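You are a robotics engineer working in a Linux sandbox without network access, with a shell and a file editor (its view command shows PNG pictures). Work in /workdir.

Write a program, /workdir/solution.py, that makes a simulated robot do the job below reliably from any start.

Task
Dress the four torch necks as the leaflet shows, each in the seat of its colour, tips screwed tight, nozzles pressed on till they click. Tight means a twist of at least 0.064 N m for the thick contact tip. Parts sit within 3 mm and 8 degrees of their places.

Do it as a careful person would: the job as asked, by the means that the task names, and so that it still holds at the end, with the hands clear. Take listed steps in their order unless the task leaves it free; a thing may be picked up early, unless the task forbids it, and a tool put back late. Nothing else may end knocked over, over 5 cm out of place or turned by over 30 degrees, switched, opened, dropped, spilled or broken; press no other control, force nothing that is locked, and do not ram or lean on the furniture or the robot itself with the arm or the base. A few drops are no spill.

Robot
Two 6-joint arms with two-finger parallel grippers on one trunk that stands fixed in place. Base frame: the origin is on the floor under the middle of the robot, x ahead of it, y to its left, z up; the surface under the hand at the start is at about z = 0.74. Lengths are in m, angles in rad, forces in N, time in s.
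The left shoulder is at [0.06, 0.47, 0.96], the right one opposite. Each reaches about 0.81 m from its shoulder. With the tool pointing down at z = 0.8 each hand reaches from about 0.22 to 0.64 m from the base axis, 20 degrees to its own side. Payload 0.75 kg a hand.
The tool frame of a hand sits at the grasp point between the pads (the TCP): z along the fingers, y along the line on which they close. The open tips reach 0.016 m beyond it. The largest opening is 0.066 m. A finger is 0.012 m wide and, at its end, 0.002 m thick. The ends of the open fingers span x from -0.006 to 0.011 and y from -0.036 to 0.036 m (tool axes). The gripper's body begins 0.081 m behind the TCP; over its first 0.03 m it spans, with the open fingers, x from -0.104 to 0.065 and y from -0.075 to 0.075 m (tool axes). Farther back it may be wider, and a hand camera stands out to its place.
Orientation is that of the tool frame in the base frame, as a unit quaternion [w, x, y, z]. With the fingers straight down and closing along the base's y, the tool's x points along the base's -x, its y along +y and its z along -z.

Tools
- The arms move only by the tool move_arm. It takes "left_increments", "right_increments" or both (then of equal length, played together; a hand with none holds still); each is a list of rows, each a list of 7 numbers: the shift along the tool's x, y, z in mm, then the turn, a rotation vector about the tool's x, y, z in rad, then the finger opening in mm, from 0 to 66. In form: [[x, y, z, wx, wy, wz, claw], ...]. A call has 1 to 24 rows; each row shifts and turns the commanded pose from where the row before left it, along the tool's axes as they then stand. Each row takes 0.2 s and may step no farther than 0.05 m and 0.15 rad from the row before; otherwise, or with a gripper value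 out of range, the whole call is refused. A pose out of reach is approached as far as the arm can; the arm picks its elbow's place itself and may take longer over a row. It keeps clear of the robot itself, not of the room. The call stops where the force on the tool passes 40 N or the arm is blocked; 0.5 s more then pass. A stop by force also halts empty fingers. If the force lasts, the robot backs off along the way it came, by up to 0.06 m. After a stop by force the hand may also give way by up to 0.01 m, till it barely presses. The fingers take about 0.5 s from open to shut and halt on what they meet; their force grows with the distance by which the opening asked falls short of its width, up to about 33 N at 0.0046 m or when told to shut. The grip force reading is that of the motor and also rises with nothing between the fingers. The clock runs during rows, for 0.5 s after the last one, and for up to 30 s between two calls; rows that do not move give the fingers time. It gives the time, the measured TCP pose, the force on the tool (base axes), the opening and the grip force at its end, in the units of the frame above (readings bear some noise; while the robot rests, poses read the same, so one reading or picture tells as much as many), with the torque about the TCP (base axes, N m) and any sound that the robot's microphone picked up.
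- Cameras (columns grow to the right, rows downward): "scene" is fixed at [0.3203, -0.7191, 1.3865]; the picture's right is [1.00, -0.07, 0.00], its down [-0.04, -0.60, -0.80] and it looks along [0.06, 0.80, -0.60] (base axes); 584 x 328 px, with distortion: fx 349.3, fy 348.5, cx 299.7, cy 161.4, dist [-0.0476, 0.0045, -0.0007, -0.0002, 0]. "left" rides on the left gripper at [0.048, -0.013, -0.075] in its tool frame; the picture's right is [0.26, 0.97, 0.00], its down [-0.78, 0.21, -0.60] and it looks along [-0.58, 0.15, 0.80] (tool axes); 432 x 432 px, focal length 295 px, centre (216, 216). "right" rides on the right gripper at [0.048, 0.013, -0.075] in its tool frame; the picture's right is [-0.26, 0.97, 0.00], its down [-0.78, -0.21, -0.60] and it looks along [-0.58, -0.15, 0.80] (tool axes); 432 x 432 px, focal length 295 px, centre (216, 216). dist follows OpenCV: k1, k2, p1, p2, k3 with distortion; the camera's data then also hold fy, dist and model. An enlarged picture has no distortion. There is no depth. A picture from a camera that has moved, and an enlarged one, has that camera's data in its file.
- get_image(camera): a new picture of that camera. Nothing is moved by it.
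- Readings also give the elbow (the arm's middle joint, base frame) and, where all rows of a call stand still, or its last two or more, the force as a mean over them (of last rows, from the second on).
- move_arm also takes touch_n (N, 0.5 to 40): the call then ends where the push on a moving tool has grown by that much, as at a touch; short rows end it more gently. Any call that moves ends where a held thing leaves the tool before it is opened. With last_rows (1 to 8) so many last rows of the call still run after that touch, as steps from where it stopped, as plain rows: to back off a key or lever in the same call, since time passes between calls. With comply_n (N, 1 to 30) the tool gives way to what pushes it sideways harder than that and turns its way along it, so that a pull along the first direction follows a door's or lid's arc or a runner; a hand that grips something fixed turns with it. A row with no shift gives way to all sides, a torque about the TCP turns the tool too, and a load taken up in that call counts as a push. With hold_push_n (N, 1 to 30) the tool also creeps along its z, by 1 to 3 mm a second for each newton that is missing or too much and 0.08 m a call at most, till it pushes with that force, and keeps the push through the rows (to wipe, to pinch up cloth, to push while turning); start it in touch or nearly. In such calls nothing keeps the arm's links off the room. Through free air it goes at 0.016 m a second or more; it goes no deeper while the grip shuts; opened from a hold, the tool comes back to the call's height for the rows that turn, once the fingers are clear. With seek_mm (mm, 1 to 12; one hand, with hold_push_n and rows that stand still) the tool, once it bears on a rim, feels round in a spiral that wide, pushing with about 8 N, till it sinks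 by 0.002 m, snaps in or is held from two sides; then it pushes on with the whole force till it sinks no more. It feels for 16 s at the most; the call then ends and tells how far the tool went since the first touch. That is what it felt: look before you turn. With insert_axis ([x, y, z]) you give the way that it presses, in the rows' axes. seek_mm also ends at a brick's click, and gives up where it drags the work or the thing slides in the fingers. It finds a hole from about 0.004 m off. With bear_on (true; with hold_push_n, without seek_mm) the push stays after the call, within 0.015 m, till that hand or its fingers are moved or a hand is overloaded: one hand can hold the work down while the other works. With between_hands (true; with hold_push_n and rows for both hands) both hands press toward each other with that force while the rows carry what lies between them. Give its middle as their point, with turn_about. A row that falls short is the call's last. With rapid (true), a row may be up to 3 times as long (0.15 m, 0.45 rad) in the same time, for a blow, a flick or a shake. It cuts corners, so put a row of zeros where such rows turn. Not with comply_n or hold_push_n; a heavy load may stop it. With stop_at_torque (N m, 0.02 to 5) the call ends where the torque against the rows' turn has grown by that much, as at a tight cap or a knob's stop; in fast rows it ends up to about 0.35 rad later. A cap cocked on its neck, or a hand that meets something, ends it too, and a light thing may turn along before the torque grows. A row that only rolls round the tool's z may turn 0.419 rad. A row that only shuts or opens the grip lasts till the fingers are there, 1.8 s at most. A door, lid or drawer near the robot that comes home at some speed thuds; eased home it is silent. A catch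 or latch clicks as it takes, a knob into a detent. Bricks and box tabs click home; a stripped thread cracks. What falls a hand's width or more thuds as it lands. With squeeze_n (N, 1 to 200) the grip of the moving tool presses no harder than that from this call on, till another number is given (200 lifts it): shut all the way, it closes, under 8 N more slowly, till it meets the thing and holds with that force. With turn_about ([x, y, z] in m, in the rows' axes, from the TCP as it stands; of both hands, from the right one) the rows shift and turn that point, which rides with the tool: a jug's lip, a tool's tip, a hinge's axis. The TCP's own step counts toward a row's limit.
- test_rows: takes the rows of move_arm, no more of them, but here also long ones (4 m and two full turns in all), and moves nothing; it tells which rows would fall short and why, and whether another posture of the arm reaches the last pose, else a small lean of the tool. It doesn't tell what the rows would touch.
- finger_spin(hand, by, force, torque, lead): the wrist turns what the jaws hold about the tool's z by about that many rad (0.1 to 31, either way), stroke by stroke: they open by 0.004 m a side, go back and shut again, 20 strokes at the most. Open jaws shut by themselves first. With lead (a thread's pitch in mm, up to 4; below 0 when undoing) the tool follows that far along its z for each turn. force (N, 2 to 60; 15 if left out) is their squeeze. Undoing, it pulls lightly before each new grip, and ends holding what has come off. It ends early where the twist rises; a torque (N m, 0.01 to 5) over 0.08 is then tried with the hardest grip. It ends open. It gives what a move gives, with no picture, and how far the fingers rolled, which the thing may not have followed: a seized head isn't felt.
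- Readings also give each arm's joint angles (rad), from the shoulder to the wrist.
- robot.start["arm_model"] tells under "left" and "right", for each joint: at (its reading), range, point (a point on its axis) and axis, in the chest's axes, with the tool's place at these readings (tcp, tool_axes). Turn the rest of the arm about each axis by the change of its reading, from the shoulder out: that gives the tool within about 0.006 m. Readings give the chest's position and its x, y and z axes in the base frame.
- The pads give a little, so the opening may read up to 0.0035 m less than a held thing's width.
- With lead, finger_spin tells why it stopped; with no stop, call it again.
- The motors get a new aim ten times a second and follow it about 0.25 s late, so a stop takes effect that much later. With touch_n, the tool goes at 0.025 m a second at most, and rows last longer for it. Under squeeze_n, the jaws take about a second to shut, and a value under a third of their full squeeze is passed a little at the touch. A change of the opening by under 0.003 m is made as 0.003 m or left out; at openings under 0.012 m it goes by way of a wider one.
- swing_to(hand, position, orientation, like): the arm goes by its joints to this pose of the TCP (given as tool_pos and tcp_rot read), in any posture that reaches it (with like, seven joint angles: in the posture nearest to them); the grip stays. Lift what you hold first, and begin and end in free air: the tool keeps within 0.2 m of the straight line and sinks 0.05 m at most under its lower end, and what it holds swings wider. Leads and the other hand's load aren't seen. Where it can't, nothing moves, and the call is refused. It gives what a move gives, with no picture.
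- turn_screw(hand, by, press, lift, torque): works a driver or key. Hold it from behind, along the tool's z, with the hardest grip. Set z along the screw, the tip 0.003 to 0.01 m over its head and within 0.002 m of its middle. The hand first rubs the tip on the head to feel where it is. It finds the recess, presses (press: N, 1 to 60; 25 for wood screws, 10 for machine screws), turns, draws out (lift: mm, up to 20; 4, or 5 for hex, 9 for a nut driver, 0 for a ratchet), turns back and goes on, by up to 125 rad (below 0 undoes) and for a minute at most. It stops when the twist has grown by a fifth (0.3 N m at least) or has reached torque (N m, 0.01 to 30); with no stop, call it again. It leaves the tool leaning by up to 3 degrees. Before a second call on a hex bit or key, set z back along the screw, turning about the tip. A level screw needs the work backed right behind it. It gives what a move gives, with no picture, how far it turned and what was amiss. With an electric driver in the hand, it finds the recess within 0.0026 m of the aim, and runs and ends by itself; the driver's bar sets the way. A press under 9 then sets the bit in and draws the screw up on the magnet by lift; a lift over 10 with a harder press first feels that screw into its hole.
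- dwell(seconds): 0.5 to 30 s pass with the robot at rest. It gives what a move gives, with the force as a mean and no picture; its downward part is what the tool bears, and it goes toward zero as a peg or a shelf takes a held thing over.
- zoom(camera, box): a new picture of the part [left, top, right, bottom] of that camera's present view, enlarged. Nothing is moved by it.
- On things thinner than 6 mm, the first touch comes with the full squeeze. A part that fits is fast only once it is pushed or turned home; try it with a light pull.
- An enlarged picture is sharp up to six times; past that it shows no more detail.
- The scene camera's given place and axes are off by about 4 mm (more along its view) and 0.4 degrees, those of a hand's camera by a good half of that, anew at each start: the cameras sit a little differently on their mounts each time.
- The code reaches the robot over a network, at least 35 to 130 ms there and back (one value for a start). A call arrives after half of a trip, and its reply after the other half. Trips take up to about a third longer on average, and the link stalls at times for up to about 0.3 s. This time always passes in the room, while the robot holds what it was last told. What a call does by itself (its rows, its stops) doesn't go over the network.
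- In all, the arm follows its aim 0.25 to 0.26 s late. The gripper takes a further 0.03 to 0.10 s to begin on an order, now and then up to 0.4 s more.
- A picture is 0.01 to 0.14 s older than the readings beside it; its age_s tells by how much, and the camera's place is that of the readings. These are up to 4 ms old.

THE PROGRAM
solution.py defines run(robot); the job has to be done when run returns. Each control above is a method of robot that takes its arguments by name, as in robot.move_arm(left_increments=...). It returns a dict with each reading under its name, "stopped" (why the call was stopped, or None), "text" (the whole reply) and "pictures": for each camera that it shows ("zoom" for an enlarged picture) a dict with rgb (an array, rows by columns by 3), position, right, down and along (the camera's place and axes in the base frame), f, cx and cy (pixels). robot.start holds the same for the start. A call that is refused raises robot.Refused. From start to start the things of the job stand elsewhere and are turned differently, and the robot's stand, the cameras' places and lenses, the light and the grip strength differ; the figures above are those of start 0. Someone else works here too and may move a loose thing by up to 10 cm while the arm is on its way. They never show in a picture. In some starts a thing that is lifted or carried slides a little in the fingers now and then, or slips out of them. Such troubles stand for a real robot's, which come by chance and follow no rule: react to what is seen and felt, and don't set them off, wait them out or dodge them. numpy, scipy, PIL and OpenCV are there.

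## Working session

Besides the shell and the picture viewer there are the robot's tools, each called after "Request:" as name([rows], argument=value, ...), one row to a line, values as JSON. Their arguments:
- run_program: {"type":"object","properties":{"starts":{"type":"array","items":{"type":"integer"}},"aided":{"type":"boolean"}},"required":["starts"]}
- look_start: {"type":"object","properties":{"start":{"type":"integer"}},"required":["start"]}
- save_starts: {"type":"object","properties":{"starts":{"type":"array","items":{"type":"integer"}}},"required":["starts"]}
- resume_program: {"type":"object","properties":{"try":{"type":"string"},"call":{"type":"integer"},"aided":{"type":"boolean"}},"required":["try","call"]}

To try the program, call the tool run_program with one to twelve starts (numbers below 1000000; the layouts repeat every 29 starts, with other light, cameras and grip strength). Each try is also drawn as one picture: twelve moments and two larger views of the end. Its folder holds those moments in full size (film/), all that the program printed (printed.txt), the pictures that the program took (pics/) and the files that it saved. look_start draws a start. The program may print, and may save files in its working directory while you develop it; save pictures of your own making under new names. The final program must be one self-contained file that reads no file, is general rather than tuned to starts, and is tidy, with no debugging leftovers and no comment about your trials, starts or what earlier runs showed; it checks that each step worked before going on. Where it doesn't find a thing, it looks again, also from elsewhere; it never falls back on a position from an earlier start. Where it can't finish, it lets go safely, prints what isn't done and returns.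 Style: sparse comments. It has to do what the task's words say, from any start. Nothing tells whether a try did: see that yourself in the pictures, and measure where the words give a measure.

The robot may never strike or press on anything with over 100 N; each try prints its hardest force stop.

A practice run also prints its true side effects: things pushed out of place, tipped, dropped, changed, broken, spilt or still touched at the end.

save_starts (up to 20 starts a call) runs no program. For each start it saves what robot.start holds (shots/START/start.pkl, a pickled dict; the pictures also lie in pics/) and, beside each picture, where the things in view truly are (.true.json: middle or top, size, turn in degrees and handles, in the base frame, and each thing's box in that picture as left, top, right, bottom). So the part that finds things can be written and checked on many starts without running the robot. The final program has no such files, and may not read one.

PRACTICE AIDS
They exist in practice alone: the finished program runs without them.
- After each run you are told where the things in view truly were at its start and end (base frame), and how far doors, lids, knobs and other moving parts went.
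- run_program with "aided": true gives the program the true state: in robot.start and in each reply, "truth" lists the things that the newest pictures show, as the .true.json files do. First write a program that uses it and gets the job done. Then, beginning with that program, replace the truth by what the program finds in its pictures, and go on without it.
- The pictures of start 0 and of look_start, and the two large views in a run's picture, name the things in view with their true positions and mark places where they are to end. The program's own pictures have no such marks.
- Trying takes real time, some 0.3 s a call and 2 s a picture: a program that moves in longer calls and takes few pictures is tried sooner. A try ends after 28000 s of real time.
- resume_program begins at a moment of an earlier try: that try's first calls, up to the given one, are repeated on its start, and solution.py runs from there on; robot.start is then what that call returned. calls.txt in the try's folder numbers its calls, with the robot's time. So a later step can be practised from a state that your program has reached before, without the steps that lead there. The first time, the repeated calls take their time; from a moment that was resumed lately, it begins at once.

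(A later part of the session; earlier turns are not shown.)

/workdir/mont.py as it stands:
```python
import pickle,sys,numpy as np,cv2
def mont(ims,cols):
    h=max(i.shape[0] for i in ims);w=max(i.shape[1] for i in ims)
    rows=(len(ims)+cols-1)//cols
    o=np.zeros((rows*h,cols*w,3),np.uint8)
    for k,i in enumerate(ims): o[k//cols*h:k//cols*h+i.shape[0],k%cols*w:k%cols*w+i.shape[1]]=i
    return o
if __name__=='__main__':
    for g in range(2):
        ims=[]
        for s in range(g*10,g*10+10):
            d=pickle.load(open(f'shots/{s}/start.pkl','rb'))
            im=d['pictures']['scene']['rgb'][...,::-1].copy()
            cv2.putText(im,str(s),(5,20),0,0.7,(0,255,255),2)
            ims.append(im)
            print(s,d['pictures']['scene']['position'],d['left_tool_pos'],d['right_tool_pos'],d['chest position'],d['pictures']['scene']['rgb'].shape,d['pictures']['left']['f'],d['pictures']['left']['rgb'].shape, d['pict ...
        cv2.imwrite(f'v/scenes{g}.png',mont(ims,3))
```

```bash
cd /workdir && cat src/job.py src/dev.py
```

```text
class Job(Worker):
    """Finds the bench and the parts, and dresses the necks in the leaflet's order."""

    def __init__(self, robot):
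        super().__init__(robot)
        self.routes, self.goal, self.views = None, None, []

    def rise_and_rest(self, arm):
        """The first move, before the bench is known: high over it to the arm's own side."""
        q = arm.q
        while fk(arm.hand, q)[2, 3] < 1.03:
            q[1] -= 0.03
        arm.follow([q, arm.rest])

    def take_sight(self, view, span):
        turn_to_fixtures(view, span)
        information = fit_fixtures(view, self.world.hidden, (10, 6, 4, 2, 2), [0.02] * 3 + [0.2] * 3)
        if information is not None:
            view.arm.add_sight(view, information)
            self.views.append(view)
        return information is not None

    def find_bench(self, arm, guess):
        """Looks for the rail, first where it is guessed to be and then to either side; sets the arm's origin."""
        for aside in (0, -0.12, 0.12, -0.24, 0.24, 0.06, -0.06):
            arm.origin, arm.claw = shifted(guess, aside * EY), 66.0
            view = self.look(arm, np.array((-0.06, 0, 0.76)), (0.34, 0.38), (0.2, 0.4, 0.6, 0.75), floor=0.88)
            if view:
                arm.grip(0.032)
                arm.fit_mount([view, arm.picture()])
                view.T = arm.model(view.q) @ arm.mount
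                F = inv(search_fixtures(view)[0])
                arm.origin, view.T = F @ arm.origin, F @ view.T
                if self.take_sight(view, 0.1):
                    return
        raise Setback("the rail cannot be found")

    def calibrate(self, arm):
        """Looks at the fixtures from many postures, to learn where the hand truly is for given readings."""
        done, views = [arm.q], []

        def cost(q):
            novelty = np.linalg.norm((q[:, None] - np.array(done)) * (2, 2, 1.5, 0.7, 1.2, 0.5), axis=2).min(1)
            return 0.15 * np.abs(q - arm.q).max(1) + 0.5 * np.maximum(np.abs(q[:, 3]) - 1.8, 0) - np.minimum(novelty, 1 if early else 1.8)
        while len(arm.sights) < 12 and len(done) < 20:
            early = len(arm.sights) < 4
            arm.claw = (66.0, 66.0, 36.0)[len(done) % 3]
            ranges = ((0.28, 0.33), (0.2, 0.5, 0.7)) if early else ((0.17, 0.22, 0.28), (0.2, 0.5, 0.75, 0.95))
            view = self.look(arm, np.array((-0.045, 0, 0.76)), *ranges, cost, 0.86 if early else TABLE + 0.03)
            done.append(arm.q)
            if view:
                views.append(view)
                self.take_sight(view, 0.1 if early else 0.03)
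        if len(arm.sights) < 7:
            raise Setback("the fixtures cannot be made out")
        arm.fit_mount(views)
        arm.fit_errors()

    def sweep(self, arm, targets, distances=(0.33,)):
        """Pictures of those of these places on the table that lie on the arm's side."""
        arm.claw, other = 66.0, SHOULDER[HANDS[arm.hand == "left"]]
        X = [np.array((*xy, TABLE)) for xy in targets]
        X = [p for p in X if np.linalg.norm(p - arm.shoulder) < np.linalg.norm(p - apply(arm.origin, other)) + 0.08]
        views = [self.look(arm, p, distances, (0.05, 0.25, 0.45, 0.65, 0.85)) for p in X]
        return [v for v in views if v]

    def get_bearings(self):
        middle = np.mean([arm.T[1, 3] for arm in self.arms]) - 0.04
        guess, arms = pose(p=(-0.5, -middle, 0)), sorted(self.arms, key=lambda arm: abs(arm.shoulder[1] - middle))
        for arm in self.arms:
            self.rise_and_rest(arm)
        for arm in arms:
            self.find_bench(arm, guess)
            self.calibrate(arm)
            self.views += self.sweep(arm, OVERVIEW)
            guess = arm.base(arm.errors)
        self.world.leaflet = find_leaflet(self.views) or self.world.leaflet
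        read_colours(self.world, self.views)
        self.survey(self.views)
        self.views = []

    def survey(self, views=()):
        """Finds the loose parts anew; while some are missing, it looks from other places too."""
        before, views = self.world.loose(), list(views)
        for targets, distances in ((OVERVIEW * (not views), (0.33,)), (CORNERS, (0.24, 0.28))):
            for arm in sorted(self.arms, key=lambda arm: arm is not self.busy):
                views += self.sweep(arm, targets, distances)
            self.world.things = [t for t in self.world.things if t.station]
            find_parts(self.world, views, self.ghosts)
            if not any(self.world.missing(shape) for shape in LEVELS):
                break
        for thing in self.world.loose():
            if thing.shape is NECK:
                thing.colour = min({s.colour for s in self.world.seats} - {t.colour for t in self.world.things})
            for old in before:
                if old.shape is thing.shape and old.turn_known and np.linalg.norm(old.middle - thing.middle) < 0.004:
                    thing.T, thing.turn_known = old.T, True
        self.stale = False

    def holder(self):
        return next((arm for arm in self.arms if arm.held), None)

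    def part_on(self, station, shape):
        return next((t for t in self.world.stack(station) if t.shape is shape), None)

    def clear_corners(self):
        """Moves one of the parts that the seated necks would shut in; tells whether there was one."""
        scene = copy.copy(self.world)
        scene.things = self.world.loose() + [Thing(NECK, s.T, s) for s in self.world.seats]
        if self.holder():
            self.set_down(self.holder(), np.zeros((2, 1)))
            return True
        for thing in self.world.loose():
            poses = [thing.T] if thing.turn_known else [thing.T, thing.T @ pose(rx(np.pi), thing.shape.length * EZ)]
            if max(taking_costs(scene, self.arms, thing, P).min() for P in poses) > 1.3 and thing.middle[0] > 0:
                if not thing.turn_known:
                    self.inspect(thing)
                    return True
                if self.relocate(thing, np.zeros((2, 1))):
                    return True
        return False

    def seat_of(self, neck):
        return next(s for s in self.world.seats if s.colour == neck.colour)

    def next_neck(self):
        """Takes one step toward having the necks in their seats; tells whether there was any to take."""
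        arm, necks = self.holder(), [t for t in self.world.things if t.shape is NECK]
        self.routes = routes = self.routes or NeckRoutes(self.world, self.arms)
        taken = [t.station for t in necks if t.station]
        if arm:
            neck = arm.held
            self.check_hold(arm, [arm.picture()])
            if not neck.turn_known:
                raise Setback(f"the foot of the {neck} cannot be made out")
            standing = routes.costs(self.seat_of(neck), taken)[2]
            costs, flips = np.array([station_stances(self.world, arm, NECK, s, [inv(neck.T)]) for s in routes.stations])[:, :, 0].swapaxes(0, 1)
            costs = costs + np.tile(standing, 2) + [[99 * (s in taken)] for s in routes.stations]
            i, j = cheapest(costs + self.noise(costs.shape))
            self.put(arm, routes.stations[i], AZIMUTHS[j], flips[i, j])
            return True
        for neck in necks:
            if not neck.station:
                return self.fetch(NECK, [np.minimum(routes.costs(self.seat_of(neck), taken)[1].mean(-1) / 5, 5)]) is not None
            if neck.station is self.seat_of(neck) and not neck.home:
                self.press_again(neck)
                return True
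        left = {t.station: t for t in necks if t.station is not self.seat_of(t)}
        if not left:
            return False
        begun = [s for s, t in left.items() if t.turn_known]
        start = (begun or routes.best_order({s: self.seat_of(t) for s, t in left.items()}, [s for s in taken if s not in left])[1])[0]
        neck = left[start]
        held = routes.costs(self.seat_of(neck), [s for s in taken if s is not start])[1]
        turn_ = round(np.arctan2(neck.T[1, 0], neck.T[0, 0]) / AZIMUTHS[1])
        later = held[..., (turn_ - np.arange(72)) % 36] if neck.turn_known else held.mean(-1, keepdims=True)
        costs, flips = np.array([station_stances(self.world, arm, NECK, start, GRASPS[NECK]) for arm in self.arms]).swapaxes(0, 1)
        k = cheapest(costs + later + self.noise(costs.shape))
        T = pose(rz(AZIMUTHS[k[2]]), neck.T[:3, 3]) @ GRASPS[NECK][k[1]]
        self.take(neck, Hold(0, self.arms[k[0]], T, flips[k], 2 * NECK.radius + 0.005, 0))
        return True

    def fetch(self, shape, wanted):
        """Takes a loose part so that it can go to one of the stations; wanted is the cost of that [station, arm, grasp].

        If no part lies right for that, one is moved instead.
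        """
        parts = self.world.loose(shape)
        for thing in parts:
            if not thing.turn_known:
                self.inspect(thing)
        if not parts:
            self.stale = True
            raise Setback(f"a {shape.name} is missing")
        costs = np.array([taking_costs(self.world, self.arms, t, t.T) for t in parts])[:, None] + wanted
        costs += self.noise(costs.shape)
        pairs = np.minimum(costs.min((2, 3)), 6)
        for i, j in sorted(zip(*linear_sum_assignment(pairs)), key=pairs.__getitem__):
            thing = parts[i]
            if pairs[i, j] < 2.5 + self.doubt:
                a, g = cheapest(costs[i, j])
                T, opening = direct_grasps(shape, thing.T)[g], 2 * shape.radius + 0.007
                cost, flip = stances(self.world, self.arms[a], T, opening, [thing])
                k = (cost + self.noise(len(T))).argmin()
                self.take(thing, Hold(0, self.arms[a], T[k], flip[k], opening, 0))
                thing.turn_known = shape is not NECK
                return j
            if self.relocate(thing, wanted[j]):
                return j
        raise Setback(f"no {shape.name} can be got at")

    def next_part(self, shape, below):
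        """Takes one step toward having a part of this kind home on each neck; tells whether there was any to take."""
        arm = self.holder()
        seats = [s for s in self.world.seats if self.part_on(s, below) and not self.part_on(s, shape)]
        if arm:
            self.check_hold(arm, [arm.picture()])
            costs, flips = np.array([station_stances(self.world, arm, shape, s, [inv(arm.held.T)]) for s in seats])[:, :, 0].swapaxes(0, 1)
            costs += self.noise(costs.shape) + [[0.8 * (s is not self.goal)] for s in seats]
            if costs.min() < 5 and self.doubt < 3:
                i, j = cheapest(costs)
                self.put(arm, seats[i], AZIMUTHS[j], flips[i, j])
            else:
                self.set_down(arm, np.zeros((2, 1)))
            return True
        for thing in self.world.things:
            if thing.shape is shape and thing.station and not thing.home:
                (self.screw if shape is TIP else self.press_again)(thing)
                return True
        if seats:
            wanted = [[station_stances(self.world, a, shape, s, GRASPS[shape], AZIMUTHS[::2])[0].min(-1) for a in self.arms] for s in seats]
            self.goal = seats[self.fetch(shape, np.array(wanted))]
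        return bool(seats)

    def recover(self):
        """Frees the hand after a setback."""
        arm = self.busy
        if arm is None:
            return
        if arm.slipped:
            arm.held, self.stale = None, True
        if not arm.held and arm.claw < 30:
            arm.grip(arm.reading("opening") + 0.012)
        if room(self.world, arm, arm.q, held=arm.held) < 0.012:
            self.withdraw(arm)

    def persist(self, step, *args):
        """Repeats a step till there is nothing left to it, with a fresh start after each setback."""
        trouble = None
        for _ in range(60):
            try:
                if trouble:
                    self.recover()
                if self.stale and not self.holder():
                    self.survey()
                if not step(*args):
                    return
                trouble, self.doubt = None, max(self.doubt - 0.5, 0)
            except Setback as setback:
                print("setback:", setback)
                trouble, self.doubt = setback, self.doubt + 1
                if self.doubt > 7:
                    break
        raise Setback(str(trouble or "the work does not get on"))

    def work(self):
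        if not any(self.world.stack(s) for s in self.world.seats):
            self.persist(self.clear_corners)
        self.persist(self.next_neck)
        for below, shape in zip(LEVELS, list(LEVELS)[1:]):
            self.persist(self.next_part, shape, below)
        self.park()


OVERVIEW = [(-0.15, 0.27), (0.12, 0.3), (0.11, 0.02), (-0.15, 0.02), (-0.15, -0.23), (0.12, -0.23)]
CORNERS = [(-0.2, 0.36), (0, 0.35), (0.18, 0.3), (0.08, 0.14), (-0.08, 0.15), (-0.22, 0.12), (-0.22, -0.1), (-0.07, -0.05),
           (0.08, -0.08), (0.18, -0.27), (0, -0.27), (-0.2, -0.29)]


def run(robot):
    job = Job(robot)
    job.get_bearings()
    job.work()


import pickle, time, copy
np.set_printoptions(precision=4, suppress=True, linewidth=170)
LOG = []
_call = Link.call
def _logged(self, name, **k):
    r = _call(self, name, **k)
    LOG.append(None)
    if name not in ('get_image', 'zoom') and JOB is not None:
        hand = k.get('hand') or ('left' if 'left_increments' in k else 'right'); a = JOB.arms[hand == 'right']; self.now = r if 'clock' in r else self.now
        rows = k.get(hand + '_increments', [])
        with open('moves.txt', 'a') as f:
            print('#%d %.1f %s n%d' % (len(LOG), r.get('clock', 0), hand[0], len(rows)), 'p', mm(a.T[:3, 3]), 'q', np.degrees(a.q).round(1), 'F', r.get(hand + '_ft_force'), 'M', r.get(hand + '_wrist_torque'),
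                  'op', r.get(hand + '_opening'), r.get(hand + '_grip_force'), {x: y for x, y in k.items() if 'increments' not in x} or '', (r.get('stopped') or '')[:90],
                  *[l[:120] for l in r['text'].splitlines() if l.startswith('heard')], file=f)
        if 'seek_mm' in k or name != 'move_arm': open('moves.txt', 'a').write('    ' + ' | '.join(l for l in r['text'].splitlines() if not l.startswith(('left_', 'right_', 'chest', 'clock')))[:500] + '\n')
    return r
Link.call = _logged
VIEWS = []
_pic = Arm.picture
def _picture(self, *a, **k):
    v = _pic(self, *a, **k); v.call = len(LOG); v.hand = self.hand; return v
Arm.picture = _picture
def _vstate(self):
    d = {k: v for k, v in self.__dict__.items() if k not in ('rgb', 'blocked')}
    d['raw'] = np.clip(np.round(self.rgb / self.gain), 0, 255).astype(np.uint8); d['blk'] = np.packbits(self.blocked)
    if LIGHT[0]: d['raw'] = _key(d['raw'])
    return d
import hashlib, glob
LIGHT = [False]; PICS = {}
def _key(raw): return hashlib.md5(np.ascontiguousarray(raw[100:110]).tobytes()).hexdigest()
def _vset(self, d):
    if isinstance(d['raw'], str): d['raw'] = cv2.imread(PICS[d['raw']])[..., ::-1] if d['raw'] in PICS else np.zeros((d['h'], d['w'], 3), np.uint8)
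    self.__dict__.update(d); self.rgb = d['raw'].astype(np.float32) * d['gain']
    self.blocked = np.unpackbits(d['blk'])[:self.h * self.w].reshape(self.h, self.w)
View.__getstate__ = _vstate; View.__setstate__ = _vset
Link.__getstate__ = lambda s: {'now': {k: v for k, v in s.now.items() if k != 'pictures'}}
def plain(o):
    return o
def dump(name, obj):
    class P(pickle.Pickler):
        def reducer_override(self, o):
            if isinstance(o, type) and globals().get(o.__name__) is o and o.__module__ == __name__ :
                return eval, ('__import__("sys").modules["builtins"].DEVG[%r]' % o.__name__,)
            if isinstance(o, Shape):
                return eval, ('__import__("sys").modules["builtins"].DEVG[%r]' % o.name.upper(),)
            return NotImplemented
    with open(name, 'wb') as f: P(f).dump(obj)
import builtins; builtins.DEVG = globals()
def light(name, obj):
    LIGHT[0] = True; dump(name, obj); LIGHT[0] = False
def undump(name):
    d = os.path.dirname(name)
    if d not in PICS and 'state' not in name:
        PICS[d] = 1
        for f in glob.glob(d + '/pics/*.png'): PICS[_key(cv2.imread(f)[..., ::-1])] = f
    with open(name, 'rb') as f: return pickle.load(f)
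def rep(a, T=None, tag=''):
    e = '' if T is None else 'err %s' % (offset(T, a.T) * [1e3, 1e3, 1e3, 57.3, 57.3, 57.3]).round(2)
    print(tag, a.hand[0], '#%d t %.1f' % (len(LOG), a.link.now['clock']), (a.T[:3, 3] * 1e3).round(1), e, 'F', a.reading('ft_force'), 'op', a.reading('opening'), a.reading('grip_force'))
def draw(v, E, s=1.0, col=(0, 255, 255), im=None, r=1.0):
    if im is None: im = cv2.resize(np.clip(v.rgb[..., ::-1], 0, 255).astype(np.uint8), None, fx=s, fy=s, interpolation=cv2.INTER_CUBIC)
    for p in v.project(E[:, :3]):
        if abs(p).max() < 2000: cv2.circle(im, (int((p[0] * s - .5) * 16), int((p[1] * s - .5) * 16)), int(16 * r), col, -1, cv2.LINE_AA, 4)
    return im

import sys, os, traceback
NOTES = None; JOB = None
def note(*a):
    global NOTES
    if JOB is None: return
    if NOTES is None: NOTES = open('notes.txt', 'a')
    print('#%d %.0f' % (len(LOG), JOB.arms[0].link.now['clock']), *a, file=NOTES); NOTES.flush()
def mm(x, d=1): return (np.asarray(x) * 1e3).round(d)
def overlay(tag, shape, T, sights, extra=None):
    if JOB is None: return
    ims = []
    for v, cam, hid in sights[:2]:
        eye = cam[:3, 3]; E = shape.edges(apply(inv(T), eye), 0.002)
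        if extra: E = np.vstack([E, extra(apply(inv(T), eye))])
        E = moved(T, E)
        if hid: E = E[~hid(E[:, :3], eye)]
        keep = v.T; v.T = cam; ims.append(draw(v, E, r=0.8)); v.T = keep
    cv2.imwrite('f%04d_%s.jpg' % (len(LOG), tag), np.hstack(ims), [1, 85])
    light('f%04d_%s.pkl' % (len(LOG), tag), (shape, T, [s[0] for s in sights], JOB.world))
def wrap_fn(name, after):
    f = globals()[name]
    def g(*a, **k):
        r = f(*a, **k); after(sys._getframe(1).f_code.co_name, r, *a, **k); return r
    globals()[name] = g
def _table(who, r, shape, T, sights, *a):
    if who != 'find_parts':
        note('  table', shape.name, '%.2f/%d' % r[1:], mm(offset(T, r[0])[[0, 1, 5]])); overlay('table%d' % (r[1] * 100), shape, r[0], sights)
def _hand(who, r, shape, T, views, reaches, spread=0, extra=None):
    W = views[0].arm.T @ r[0]
    note('  hand', shape.name, '%.2f/%d' % r[1:], mm(offset(T, r[0])), 'yaw %.1f' % np.degrees(np.arctan2(W[1, 0], W[0, 0])) if extra else '')
    overlay('hand', shape, r[0], [(v, v.arm.mount, lambda X, eye, v=v: behind_fingers(X, eye, v.opening)) for v in views], extra)
BEST = [None]
def _shifted(who, r, shape, T, sights, *a):
    if who == '<genexpr>':
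        if BEST[0] is None or BEST[0][0][1] < r[1]: BEST[0] = r, shape, sights
        return
    note('  ' + who, getattr(shape, 'name', 'target'), '%.2f/%d' % r[1:], mm(r[0][:3, 3] - T[:3, 3])); overlay(who, shape, r[0], sights)
wrap_fn('fit_on_table', _table); wrap_fn('fit_in_hand', _hand); wrap_fn('fit_shifted', _shifted)
def wrap_m(cls, name, before=None, after=None):
    f = getattr(cls, name)
    def g(self, *a, **k):
        if before: before(self, *a, **k)
        r = None
        try:
            r = f(self, *a, **k); return r
        finally:
            if after: after(self, r, *a, **k)
    g.__name__ = name; setattr(cls, name, g)
def deg(x): return np.degrees(x).round().astype(int)
def _hold(h): return '%s cost %.1f tilt %d az %d op %.0f skew %.1f q %s' % (h.arm.hand, h.cost, deg(np.arccos(-h.T[2, 2])), deg(np.arctan2(h.T[1, 2], h.T[0, 2])), h.opening * 1e3, h.skew, deg(h.arm.reach(h.T, h.flip)))
def _confirm(s, r, t, views):
    if r is not None:
        note('  confirm', t, 'proud', mm(t.proud, 2), 'home', t.home); overlay('confirm', t.shape, r, [sight(s.world, v, [t]) for v in views])
def _state(s, *a):
    global JOB
    s.n = len(LOG); dump('state%04d.pkl' % len(LOG), s)
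if 'Job' in globals():
    wrap_m(Worker, 'take', lambda s, t, h: note('TAKE', t, mm(t.middle, 0), _hold(h)), lambda s, r, t, h: note('  width', mm(h.arm.width)))
    wrap_m(Worker, 'drag', lambda s, t, h: note('DRAG', t, mm(t.middle, 0), _hold(h)), lambda s, r, t, h: note('  now', mm(t.middle, 0)))
    wrap_m(Worker, 'inspect', lambda s, t: note('INSPECT', t, mm(t.middle, 0)))
    wrap_m(Worker, 'set_down', lambda s, a, w: note('SETDOWN', a.held))
    wrap_m(Worker, 'let_go', lambda s, a, T, st=None: note('  letgo', mm(T[:3, 3], 0), 'err', mm((a.T @ a.held.T)[:3, 3] - T[:3, 3]), 'op', a.reading('opening'), 'clicks', a.clicks))
    wrap_m(Worker, 'put', lambda s, a, st, az, f: note('PUT', a.held, st, a.hand, 'az', deg(az), 'q', deg(a.reach(st.T @ pose(rz(az), LEVELS[a.held.shape][2] * EZ) @ inv(a.held.T), f))))
    wrap_m(Worker, 'press_again', lambda s, t: note('PRESS', t, t.station))
    wrap_m(Worker, 'screw', lambda s, t: note('SCREW', t.station))
    wrap_m(Worker, 'confirm', None, _confirm)
    wrap_m(Worker, 'travel', None, lambda s, r, a, g: np.abs(a.q - g).max() > 0.08 and note('  travel missed', deg(g), deg(a.q)))
    wrap_m(Arm, 'sink', None, lambda a, r, p, m, d: note('  sink', mm(apply(a.T, p) - m), 'F', a.reading('ft_force'), 'op', a.reading('opening')))
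    wrap_m(Arm, 'seek', lambda a: setattr(a, 'p0', (a.T @ a.held.T)[:3, 3]), lambda a, r: note('  seek', mm((a.T @ a.held.T)[:3, 3] - a.p0) if a.held else '', 'F', a.reading('ft_force')))
    wrap_m(Arm, 'fit_mount', None, lambda a, r, v: note('mount', a.hand, len(v), r, mm(offset(a.given_mount, a.mount))))
    wrap_m(Job, 'take_sight', lambda s, v, sp: setattr(v, 'T0', v.T), lambda s, r, v, sp: note('  sight', r, '%d/%.2f' % getattr(v, 'quality', (0, 0)), mm([np.linalg.norm(x) for x in np.split(offset(v.T0, v.T), 2)])))
    wrap_m(Job, 'survey', lambda s, *a: a and dump('views.pkl', list(a[0])), lambda s, r, *a: note('SURVEY', [(t.shape.name[0], *mm(t.middle[:2], 0).astype(int).tolist()) for t in s.world.loose()], 'leaflet', mm(s.world.leaflet.T[:2, 3], 0)))
    wrap_m(Job, 'recover', lambda s: note('RECOVER'))
    for n in ('clear_corners', 'next_neck', 'next_part'): wrap_m(Job, n, _state)
    wrap_m(Job, '__init__', lambda s, r: None, lambda s, r, rb: globals().__setitem__('JOB', s))
    def _sb(self, *a):
        Exception.__init__(self, *a); note('!! SETBACK', *a, '<', *[f.name for f in traceback.extract_stack()[-9:-1] if f.name != 'g'][::-1][:5])
    Setback.__init__ = _sb
def resumed(robot, path):
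    global JOB
    JOB = j = undump(path); link = j.arms[0].link; link.robot = robot; link.now = robot.start; LOG[:] = [None] * j.n
    return j
```

```bash
cd /workdir && ls runs | tail -5; ls runs/033_start2 | grep -v '^f[0-9]' | grep -v '^state' | head; cat runs/033_start2/printed.txt | head -30 | cut -c1-200; sed -n 1,400p runs/033_start2/notes.txt | grep -v '  sight' | awk 'NR>150' | cut -c1-150 | head -120
```

```text
030_start0
031_start0
032_start0
033_start0
033_start2
calls.txt
film
film.png
moves.txt
notes.txt
pics
printed.txt
solution.py
views.pkl
setback: the nozzle is not where it was seen
setback: out of reach
setback: the tip is not where it was seen
setback: a tip is missing
setback: a tip is missing
setback: the tip is not where it was seen
setback: a tip is missing
setback: a tip is missing
setback: a tip is missing
setback: a tip is missing
Traceback (most recent call last):
  File "solution.py", line 2268, in run
    job.work()
    ~~~~~~~~^^
  File "solution.py", line 2101, in work
    self.persist(self.next_part, shape, below)
    ~~~~~~~~~~~~^^^^^^^^^^^^^^^^^^^^^^^^^^^^^^
  File "solution.py", line 2094, in persist
    raise Setback(str(trouble or "the work does not get on"))
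<run_path>.Setback: a tip is missing
cpu 130.725079419 calls 1416
#459 637   sink [-0.3 -0.2 -4.3] F [-3.1, -2.5, 0.4] op 0.019
#461 639   letgo [  0.  36. 864.] err [-2.6  0.8  0.9] op 0.019 clicks 0
#465 642   locate target 0.70/428 [-0.9  1.3 -0.3]
#465 642   confirm diffuser proud -0.19 home True
#465 642 TAKE diffuser [-149. -332.  750.] right cost 0.0 tilt 20 az -90 op 27 skew 0.0 q [ 39  25 122 -16  46 148]
#467 648   table diffuser 0.74/231 [0.6 0.4 0. ]
#473 655   width 18.6
#474 655   hand diffuser 0.61/168 [-1.4 -0.2  0.2 -7.8 23.3  2.9] 
#474 655 PUT diffuser the green seat right az 130 q [42 31 81  2 46  6]
#478 661   hand diffuser 0.64/324 [  0.1   0.2  -0.3 -18.8  -1.8   7.3] 
#478 661   locate target 0.77/423 [-0.5  0.6  0. ]
#483 666   sink [-0.7 -0.9 -4.4] F [-4.1, -3.1, 0.7] op 0.0186
#486 670   letgo [   0. -108.  864.] err [-0.3  1.  -0.2] op 0.0186 clicks 0
#490 672   locate target 0.79/438 [-0.5  0.5  0.4]
#490 672   confirm diffuser proud -0.69 home True
#490 672 TAKE diffuser [-63.  51. 750.] left cost 0.0 tilt 40 az 10 op 27 skew 0.0 q [ -61   46   87   52   49 -112]
#493 681   table diffuser 0.78/209 [-0.3  0.6  0. ]
#502 691   width 18.6
#503 691   hand diffuser 0.76/152 [-1.3 -0.1 -0.4 -1.5  7.6  1.2] 
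#503 691 PUT diffuser the red seat left az 305 q [-49  37  76   3  27 -11]
#507 695   hand diffuser 0.73/280 [ 0.3  0.2 -0.  -2.6  5.5  2.2] 
#507 695   locate target 0.64/363 [-0.3 -0.1  0.2]
#516 705   sink [ 0.7 -3.8  1.5] F [-6.1, 6.4, 6.0] op 0.0186
#519 706   hand diffuser 0.70/304 [ 0.3  0.  -0.4 -1.9  3.2  1.6] 
#519 706   locate target 0.67/286 [ 0.3 -0.4 -0.3]
#527 715   sink [-0.9  1.4 -6. ] F [-2.3, 1.2, 2.4] op 0.0186
#529 718   letgo [  0. -36. 864.] err [-1.1  1.3  1.3] op 0.0186 clicks 0
#533 720   locate target 0.73/423 [-0.7  0.2  0.6]
#533 720   confirm diffuser proud -0.27 home True
#533 720 INSPECT tip [-138.  144.  746.]
#536 725   table tip 0.93/105 [ -0.5  -1.3 114. ]
#536 725   table tip 0.57/105 [ -1.    2.6 116.6]
#536 725 INSPECT tip [113. 261. 746.]
#539 728   table tip 0.43/105 [  7.4  -1.1 134.4]
#539 728   table tip 0.93/105 [  6.7   3.7 137.2]
#539 728 INSPECT tip [-66. 128. 746.]
#542 731   table tip 0.54/105 [ 0.8  0.1 95.1]
#542 731   table tip 0.95/105 [-2.5 -0.2 95.8]
#542 731 INSPECT tip [ 101. -232.  746.]
#546 737   table tip 0.49/105 [-5.3  4.1 25. ]
#546 737   table tip 0.92/105 [-7.1  4.2 28.8]
#546 737 TAKE tip [-139.  145.  746.] left cost 0.0 tilt 5 az 12 op 19 skew 0.0 q [-48  31 107   3  40 -66]
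#549 744   table tip 0.68/99 [-0.1  0.1 15. ]
#557 754   width 10.6
#558 754   hand tip 0.92/60 [-1.   0.3  1.2  0.9  5.9 10.5] 
#558 754 PUT tip the red seat left az 320 q [-52  46  99 -19 -60   7]
#562 760   hand tip 0.75/122 [-0.1  0.   0.9 -0.5 -2.4 -5.8] 
#562 760   locate target 0.79/192 [-0.6  0.6  0.6]
#571 770   sink [-0.1 -0.1 -1.5] F [-3.1, 3.6, 6.3] op 0.0106
#571 770   letgo [  0. -36. 877.] err [-0.7  0.5  7.6] op 0.0106 clicks 0
#575 773   locate target 0.68/238 [0.1 0.2 0.5]
#575 773   confirm tip proud 5.35 home False
#575 773 SCREW the red seat
#579 784   locate target 0.75/383 [-0.4  0.8 -0.5]
#579 784   confirm tip proud 5.35 home False
#588 801   locate target 0.50/329 [-0.6 -0.3 -0.1]
#588 801   confirm tip proud 4.51 home False
#594 815   locate target 0.65/371 [-0.6  0.3 -0.2]
#594 815   confirm tip proud 4.67 home False
#600 828   locate target 0.70/361 [-1.2  0.2 -0.1]
#600 828   confirm tip proud 4.43 home False
#606 841   locate target 0.57/322 [-1.2 -0.3  0.1]
#606 841   confirm tip proud 3.66 home False
#612 854   locate target 0.58/330 [-1.   0.2 -0.3]
#612 854   confirm tip proud 3.69 home False
#618 868   locate target 0.56/324 [-1.1 -0.1 -0.1]
#618 868   confirm tip proud 3.19 home False
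#626 883   locate target 0.68/363 [-0.9  0.6 -0.2]
#626 883   confirm tip proud 3.41 home False
#634 899   locate target 0.63/316 [-1.2  0.2 -0.3]
#634 899   confirm tip proud 3.02 home False
#641 913   locate target 0.57/331 [-1.   0.  -0.2]
#641 913   confirm tip proud 2.59 home False
#647 927   locate target 0.62/334 [-0.8  0.1 -0.1]
#647 927   confirm tip proud 2.4 home False
#653 940   locate target 0.68/294 [-0.8  0.4 -0.2]
#653 940   confirm tip proud 2.29 home False
#659 953   locate target 0.59/331 [-1.  -0.  -0.2]
#659 953   confirm tip proud 1.73 home False
#667 969   locate target 0.64/335 [-0.8  0.1 -0.2]
#667 969   confirm tip proud 1.68 home False
#674 983   locate target 0.73/296 [-0.6  0.5 -0.3]
#674 983   confirm tip proud 1.41 home False
#680 996   locate target 0.63/367 [-0.5  0.5 -0.4]
#680 996   confirm tip proud 1.28 home False
#686 1010   locate target 0.72/296 [-0.5  0.4 -0.4]
#686 1010   confirm tip proud 0.86 home False
#692 1026   locate target 0.71/301 [-0.8  0.5 -0.3]
#692 1026   confirm tip proud 0.66 home False
#698 1041   locate target 0.68/296 [-0.9  0.1 -0.3]
#698 1041   confirm tip proud 0.4 home False
#704 1058   locate target 0.72/305 [-0.5  0.4 -0.3]
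#704 1058   confirm tip proud 0.25 home False
#712 1076   locate target 0.69/304 [-0.8  0.1 -0.3]
#712 1076   confirm tip proud 0.1 home False
#718 1093   locate target 0.68/300 [-0.7  0.7 -0.1]
#718 1093   confirm tip proud -0.03 home False
#724 1107   locate target 0.74/303 [-0.6  0.3 -0.3]
#724 1107   confirm tip proud 0.15 home False
#730 1120   locate target 0.71/301 [-0.8  0.3 -0.1]
#730 1120   confirm tip proud 0.11 home False
#731 1122 TAKE tip [121. 262. 746.] left cost 0.0 tilt 10 az 21 op 19 skew 0.0 q [-21  53  65   4  57 132]
#734 1133   table tip 0.77/99 [-0.2 -0.3 -9.3]
#740 1140   width 10.6
#741 1140   hand tip 0.82/61 [ -2.    0.6   1.   -3.5 -43.4  17.6] 
#741 1140 PUT tip the blue seat left az 315 q [-43  31 114  -1 -40  -4]
#746 1149   hand tip 0.84/102 [ -0.2  -0.    1.    3.3  47.4 -16.6] 
#746 1149   locate target 0.88/248 [-0.3 -0.1  0.7]
#750 1153   sink [ 0.6 -0.8  1.7] F [-2.6, 2.7, 7.6] op 0.0106
#753 1154   hand tip 0.82/102 [-0.  -0.1 -0.1  0.5 20.8 -2.9] 
#753 1154   locate target 0.88/209 [-0.   0.1  0.7]
#757 1159   sink [ 0.5 -0.5  1.9] F [-2.6, 4.2, 7.0] op 0.0106
#760 1160   hand tip 0.85/100 [ 0.1 -0.  -0.4 -0.   4.8  0.1] 
#760 1160   locate target 0.81/241 [-0.1 -0.1  0.7]
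#764 1165   sink [-0.  -0.7 -1.6] F [-2.6, 1.9, 4.1] op 0.0106
#764 1165   letgo [  0.  36. 877.] err [ 1.  -0.8  7.6] op 0.0106 clicks 0
#768 1168   locate target 0.87/228 [ 1.  -1.1  0.9]
#768 1168   confirm tip proud 5.18 home False
#768 1168 SCREW the blue seat
#771 1172   locate target 0.79/378 [-0.1  0.3  0.1]
```

```bash
cd /workdir && sed -n '/^#1097 /,$p' runs/033_start2/notes.txt | cut -c1-170 | head -30; ls runs/033_start2/ | grep -E '^f11(0|1|2)' | tr '\n' ' '; ls runs/033_start2/pics | grep -E '^(11[012]|3[0-9][0-9])' | head -5; awk -F'[# ]' '$2>=686 && $2<=731' runs/033_start2/moves.txt | cut -c1-230
```

```text
#1097 1816 TAKE tip [-67. 128. 746.] left cost 0.0 tilt 20 az -81 op 19 skew 0.0 q [-35  35 103 -32  32  67]
#1101 1826   table tip 0.66/98 [-0.2 -0.1 25.2]
#1107 1834   width 10.6
#1108 1834   hand tip 0.76/55 [-1.1  0.3 -0.2  4.3  8.9 11.7] 
#1108 1834 PUT tip the white seat left az 280 q [ -19   53  101 -129   97  155]
#1113 1842   hand tip 0.50/112 [  0.   -0.2  -0.9  -5.   42.5 -12.5] 
#1113 1842   locate target 0.80/198 [-0.1  0.2  0.9]
#1116 1845   sink [ 0.7  0.4 -2.5] F [-4.5, 1.8, 6.6] op 0.0106
#1116 1845   letgo [  0. 108. 877.] err [0.6 0.6 6.9] op 0.0106 clicks 0
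#1120 1848   locate target 0.79/287 [-0.1 -0.   1. ]
#1120 1848 !! SETBACK the tip is not where it was seen < lose confirm push_home put next_part
#1120 1848 RECOVER
#1169 1917 SURVEY [('n', -201, -203), ('n', -220, 110), ('n', -131, -178), ('n', 91, -153)] leaflet [168. -19.]
#1169 1917 !! SETBACK a tip is missing < fetch next_part persist work run
#1169 1917 RECOVER
#1214 1982 SURVEY [('n', -201, -203), ('n', -220, 110), ('n', -131, -178), ('n', 88, -155)] leaflet [168. -19.]
#1214 1982 !! SETBACK a tip is missing < fetch next_part persist work run
#1214 1982 RECOVER
#1233 2017 SURVEY [('t', 104, -166), ('n', -201, -203), ('n', -131, -178), ('n', -220, 110), ('n', 105, -181)] leaflet [168. -19.]
#1233 2017 INSPECT tip [ 104. -166.  746.]
#1236 2022   table tip 0.18/65 [ -14.    -1.2 -673.4]
#1236 2022   table tip 0.14/57 [ -4.8  -0.8 266.2]
#1236 2022 !! SETBACK the tip is not where it was seen < lose refit inspect fetch next_part
#1236 2022 RECOVER
#1282 2090 SURVEY [('n', -201, -203), ('n', -220, 110), ('n', -131, -178), ('n', 89, -155)] leaflet [168. -19.]
#1282 2090 !! SETBACK a tip is missing < fetch next_part persist work run
#1282 2090 RECOVER
#1326 2160 SURVEY [('n', -220, 110), ('n', -201, -203), ('n', -131, -178), ('n', 89, -155)] leaflet [168. -19.]
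#1326 2160 !! SETBACK a tip is missing < fetch next_part persist work run
#1326 2160 RECOVER
f1101_table66.jpg f1101_table66.pkl f1108_hand.jpg f1108_hand.pkl f1113_hand.jpg f1113_hand.pkl f1113_locate.jpg f1113_locate.pkl f1120_locate.jpg f1120_locate.pkl 1102_right.json
1102_right.png
1103_zoom.json
1103_zoom.png
1108_right.json
#687 1011.9 r n2 p [ -1.1 -38.1 900.6] q [ 33.6  37.6  92.3 -72.8 -45.1  54.4] F [-3.6, -2.4, 1.8] M [0.06, -0.06, -0.01] op 0.0106 33.3 {'squeeze_n': 200} 
#688 1020.1 r n24 p [ -4.2 -36.3 900.1] q [ 58.9  36.7  93.4  79.  -42.8 -50.8] F [-2.2, -5.4, 2.0] M [0.09, 0.03, 0.08] op 0.0106 33.3 {'stop_at_torque': 0.09} 
#689 1021.3 r n2 p [ -4.2 -36.6 898.9] q [ 58.9  36.8  93.5  78.8 -42.8 -50.5] F [-1.4, -4.3, 1.9] M [-0.07, 0.0, 0.13] op 0.0258 0.0 {'squeeze_n': 200} 
#690 1025.7 r n19 p [ -1.7 -39.2 901.4] q [ 33.6  37.2  92.6 -73.1 -44.7  55.1] F [-6.0, -3.1, 1.2] M [-0.03, -0.07, -0.04] op 0.0258 0.1  
#693 1027.5 r n2 p [ -1.7 -39.  901.6] q [ 33.6  37.2  92.5 -73.3 -44.7  55.1] F [-4.4, -3.4, 1.5] M [-0.05, -0.04, -0.09] op 0.0106 32.9 {'squeeze_n': 200} 
#694 1035.3 r n24 p [ -4.2 -36.5 900.5] q [ 58.9  36.6  93.9  77.8 -42.8 -49.5] F [-2.6, -4.3, 2.0] M [0.12, 0.01, 0.05] op 0.0106 32.7 {'stop_at_torque': 0.09} 
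#695 1036.5 r n2 p [ -4.7 -37.2 898.7] q [ 58.9  36.8  93.8  78.1 -43.1 -49.6] F [-2.5, -6.5, 1.6] M [0.03, 0.05, 0.09] op 0.0266 0.0 {'squeeze_n': 200} 
#696 1040.9 r n19 p [ -1.8 -38.8 901.7] q [ 33.6  37.3  92.9 -71.8 -44.9  53.2] F [-4.5, -2.3, 2.2] M [-0.06, -0.05, -0.1] op 0.0266 0.0  
#699 1042.6 r n2 p [ -2.3 -38.3 901.6] q [ 33.6  37.3  92.7 -72.5 -45.   53.9] F [-4.6, -3.4, 0.8] M [0.09, 0.03, -0.03] op 0.0106 33.0 {'squeeze_n': 200} 
#700 1053.2 r n24 p [ -4.3 -36.6 900.4] q [ 58.8  36.5  94.1  77.3 -42.5 -49.1] F [-2.5, -4.6, 2.8] M [0.1, 0.09, 0.15] op 0.0103 32.8 {'stop_at_torque': 0.09} 
#701 1054.2 r n2 p [ -4.6 -37.5 897.6] q [ 58.8  36.7  94.   78.2 -42.5 -49.8] F [-3.6, -4.7, 1.4] M [0.03, 0.01, 0.0] op 0.0262 0.0 {'squeeze_n': 200} 
#702 1058.4 r n18 p [ -0.9 -40.9 900.9] q [ 33.3  37.3  92.8 -72.9 -45.   54.5] F [-4.6, -3.3, 1.2] M [-0.02, -0.03, -0.1] op 0.0262 0.0  
#705 1059.9 r n2 p [ -2.7 -37.4 900.8] q [ 33.7  37.5  92.3 -73.2 -45.1  54.7] F [-4.4, -3.3, 2.5] M [-0.01, -0.08, 0.03] op 0.0262 0.2  
#706 1060.9 r n2 p [ -2.  -37.8 900.9] q [ 33.6  37.5  92.3 -73.1 -45.1  54.8] F [-0.2, 0.2, -1.1] M [0.02, 0.06, -0.02] op 0.0262 0.0  
#707 1062.1 r n2 p [ -1.8 -37.9 901. ] q [ 33.6  37.5  92.3 -73.1 -45.   54.8] F [1.5, 1.7, 0.7] M [0.04, -0.01, 0.09] op 0.0106 32.8 {'squeeze_n': 200} 
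#708 1069.9 r n24 p [ -3.6 -36.1 900.2] q [ 58.8  36.7  93.5  78.4 -42.7 -50. ] F [-3.0, -5.7, 2.4] M [0.07, 0.03, 0.07] op 0.0106 33.5 {'stop_at_torque': 0.09} 
#709 1071.1 r n2 p [ -3.3 -36.4 898.6] q [ 58.8  36.9  93.4  78.5 -42.9 -50.1] F [-2.0, -3.2, 2.0] M [0.02, 0.06, 0.04] op 0.0258 0.0 {'squeeze_n': 200} 
#710 1075.6 r n19 p [ -1.3 -40.1 900.6] q [ 33.4  37.4  92.5 -73.2 -45.2  54.7] F [-5.5, -4.5, 2.0] M [-0.01, -0.05, -0.08] op 0.0258 0.1  
#713 1077.3 r n2 p [ -1.6 -39.2 901. ] q [ 33.5  37.4  92.5 -72.8 -45.2  54.5] F [-4.4, -2.6, 1.8] M [0.03, -0.04, 0.05] op 0.0106 33.0 {'squeeze_n': 200} 
#714 1087.1 r n24 p [ -3.2 -35.7 900.4] q [ 58.9  36.9  93.3  78.1 -43.2 -49.3] F [-2.1, -4.5, 3.4] M [-0.01, -0.04, 0.18] op 0.0106 32.8 {'stop_at_torque': 0.09} 
#715 1088.3 r n2 p [ -3.4 -36.8 897.3] q [ 58.9  37.1  93.3  78.7 -43.1 -49.8] F [-2.8, -4.9, 1.8] M [0.04, -0.08, -0.06] op 0.0258 0.0 {'squeeze_n': 200} 
#716 1092.7 r n19 p [ -0.7 -40.  900.2] q [ 33.5  37.4  92.9 -72.  -44.8  53.6] F [-4.9, -2.3, 1.9] M [-0.04, -0.09, -0.11] op 0.0258 0.1  
#719 1094.5 r n2 p [  0.  -39.5 900.9] q [ 33.5  37.5  92.6 -72.1 -44.9  54. ] F [-2.4, -1.8, 2.0] M [-0.02, -0.02, 0.1] op 0.0106 32.8 {'squeeze_n': 200} 
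#720 1101.3 r n23 p [ -3.5 -35.7 899.6] q [ 58.8  36.9  93.6  77.7 -42.8 -49.4] F [-2.9, -4.4, 4.1] M [-0.03, 0.03, 0.17] op 0.0106 32.9 {'stop_at_torque': 0.09} 
#721 1102.5 r n2 p [ -3.1 -36.9 897.6] q [ 58.8  37.   93.3  79.  -42.8 -50. ] F [-3.8, -5.0, 1.4] M [0.08, 0.04, 0.08] op 0.0258 0.1 {'squeeze_n': 200} 
#722 1106.9 r n19 p [ -0.8 -39.7 900.3] q [ 33.4  37.6  92.6 -72.2 -45.3  54. ] F [-5.5, -2.7, 1.0] M [-0.03, -0.07, -0.09] op 0.0258 0.0  
#725 1108.6 r n2 p [ -1.  -38.5 900.7] q [ 33.5  37.6  92.5 -72.1 -45.1  54.1] F [-3.1, -2.4, 2.0] M [0.07, 0.08, 0.11] op 0.0106 32.6 {'squeeze_n': 200} 
#726 1114.9 r n24 p [ -3.9 -36.1 899.9] q [ 58.9  36.8  93.5  78.2 -42.9 -49.7] F [-2.9, -5.9, 3.1] M [0.02, 0.02, 0.15] op 0.0106 33.6 {'stop_at_torque': 0.09} 
#727 1116.1 r n2 p [ -3.7 -36.5 898.7] q [ 59.   37.   93.3  78.8 -43.3 -50.3] F [-2.6, -5.4, 1.7] M [0.04, 0.0, 0.07] op 0.0258 0.0 {'squeeze_n': 200} 
#728 1120.5 r n19 p [ -0.1 -39.1 900.3] q [ 33.5  37.5  92.6 -72.2 -44.7  54.1] F [-5.7, -3.5, 1.2] M [-0.03, -0.07, -0.1] op 0.0258 0.1  
#731 1122.4 r n4 p [ -8.2 -80.2 915. ] q [ 29.6  31.7 100.4 -73.8 -48.2  52.8] F [5.3, 3.9, -2.1] M [-0.03, 0.06, -0.13] op 0.0258 0.1  
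```

```bash
cd /workdir && cat mm.py | head -30; cat off.py | head -30; python mm.py a 1 1.0 runs/033_start2/f1113_hand.jpg runs/033_start2/f1120_locate.jpg
```

```text
import sys,cv2,glob
from mont import mont
# usage: mm.py out cols scale files...
out,cols,sc=sys.argv[1],int(sys.argv[2]),float(sys.argv[3]); ims=[]
for p in sys.argv[4:]:
    for f in sorted(glob.glob(p)):
        im=cv2.imread(f)
        n=max(1,round(im.shape[1]/im.shape[0])) if f.endswith('jpg') else 1
        w=im.shape[1]//n
        for k in range(n):
            s=cv2.resize(im[:,k*w:(k+1)*w],None,fx=sc*432/im.shape[0],fy=sc*432/im.shape[0],interpolation=cv2.INTER_AREA)
            cv2.putText(s,f.split('/')[-1][:-4],(3,14),0,0.45,(0,0,255),1); ims.append(s)
cv2.imwrite('v/'+out+'.jpg',mont(ims,cols),[1,88])
import numpy as np,cv2,pickle,sys
exec(open('/workdir/lib.py').read())
from mont import mont
def facing(v,X,half,hz,res):
    """rectify onto the vertical plane through X that faces the camera"""
    d=X-v.T[:3,3]; U=unit(np.cross(d,EZ))
    us=np.arange(-half,half,res); zs=np.arange(hz[1],hz[0],-res)
    P=X*(1,1,0)+us[None,:,None]*U+zs[:,None,None]*EZ
    im=np.clip(v.sample(v.rgb,v.project(P),cv2.BORDER_CONSTANT),0,255).astype('u1')[...,::-1].copy()
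    for t in np.arange(-np.floor(half/.002),half/.002)*.002:
        k=int(round((t+half)/res)); big=round(t*1000)%10==0; cv2.line(im,(k,0),(k,12 if big else 6),(0,255,255))
        if big: cv2.putText(im,'%d'%round(t*1000),(k-8,24),0,0.35,(0,255,255))
    for t in np.arange(np.ceil(hz[0]/.002),hz[1]/.002)*.002:
        k=int(round((hz[1]-t)/res)); big=round(t*1000)%10==0; cv2.line(im,(0,k),(12 if big else 6,k),(0,255,255))
        if big: cv2.putText(im,'%d'%round(t*1000),(13,k+3),0,0.35,(0,255,255))
    return im
def img(v,s=1): return draw(v,np.zeros((0,10)),s)
def flat(v,X,yaw,hu,hv,res):
    U=rz(yaw)[:,0]; V=rz(yaw)[:,1]
    us=np.arange(-hu,hu,res); vs=np.arange(hv,-hv,-res)
    P=X+us[None,:,None]*U+vs[:,None,None]*V
    im=np.clip(v.sample(v.rgb,v.project(P),cv2.BORDER_CONSTANT),0,255).astype('u1')[...,::-1].copy()
    for t in np.arange(-np.floor(hu/.001),hu/.001)*.001:
        k=int(round((t+hu)/res)); big=round(t*1000)%5==0; cv2.line(im,(k,0),(k,12 if big else 6),(0,255,255))
        if big: cv2.putText(im,'%d'%round(t*1000),(k-8,24),0,0.35,(0,255,255))
    for t in np.arange(-np.floor(hv/.001),hv/.001)*.001:
        k=int(round((hv-t)/res)); big=round(t*1000)%5==0; cv2.line(im,(0,k),(12 if big else 6,k),(0,255,255))
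        if big: cv2.putText(im,'%d'%round(t*1000),(13,k+3),0,0.35,(0,255,255))
    return im
```

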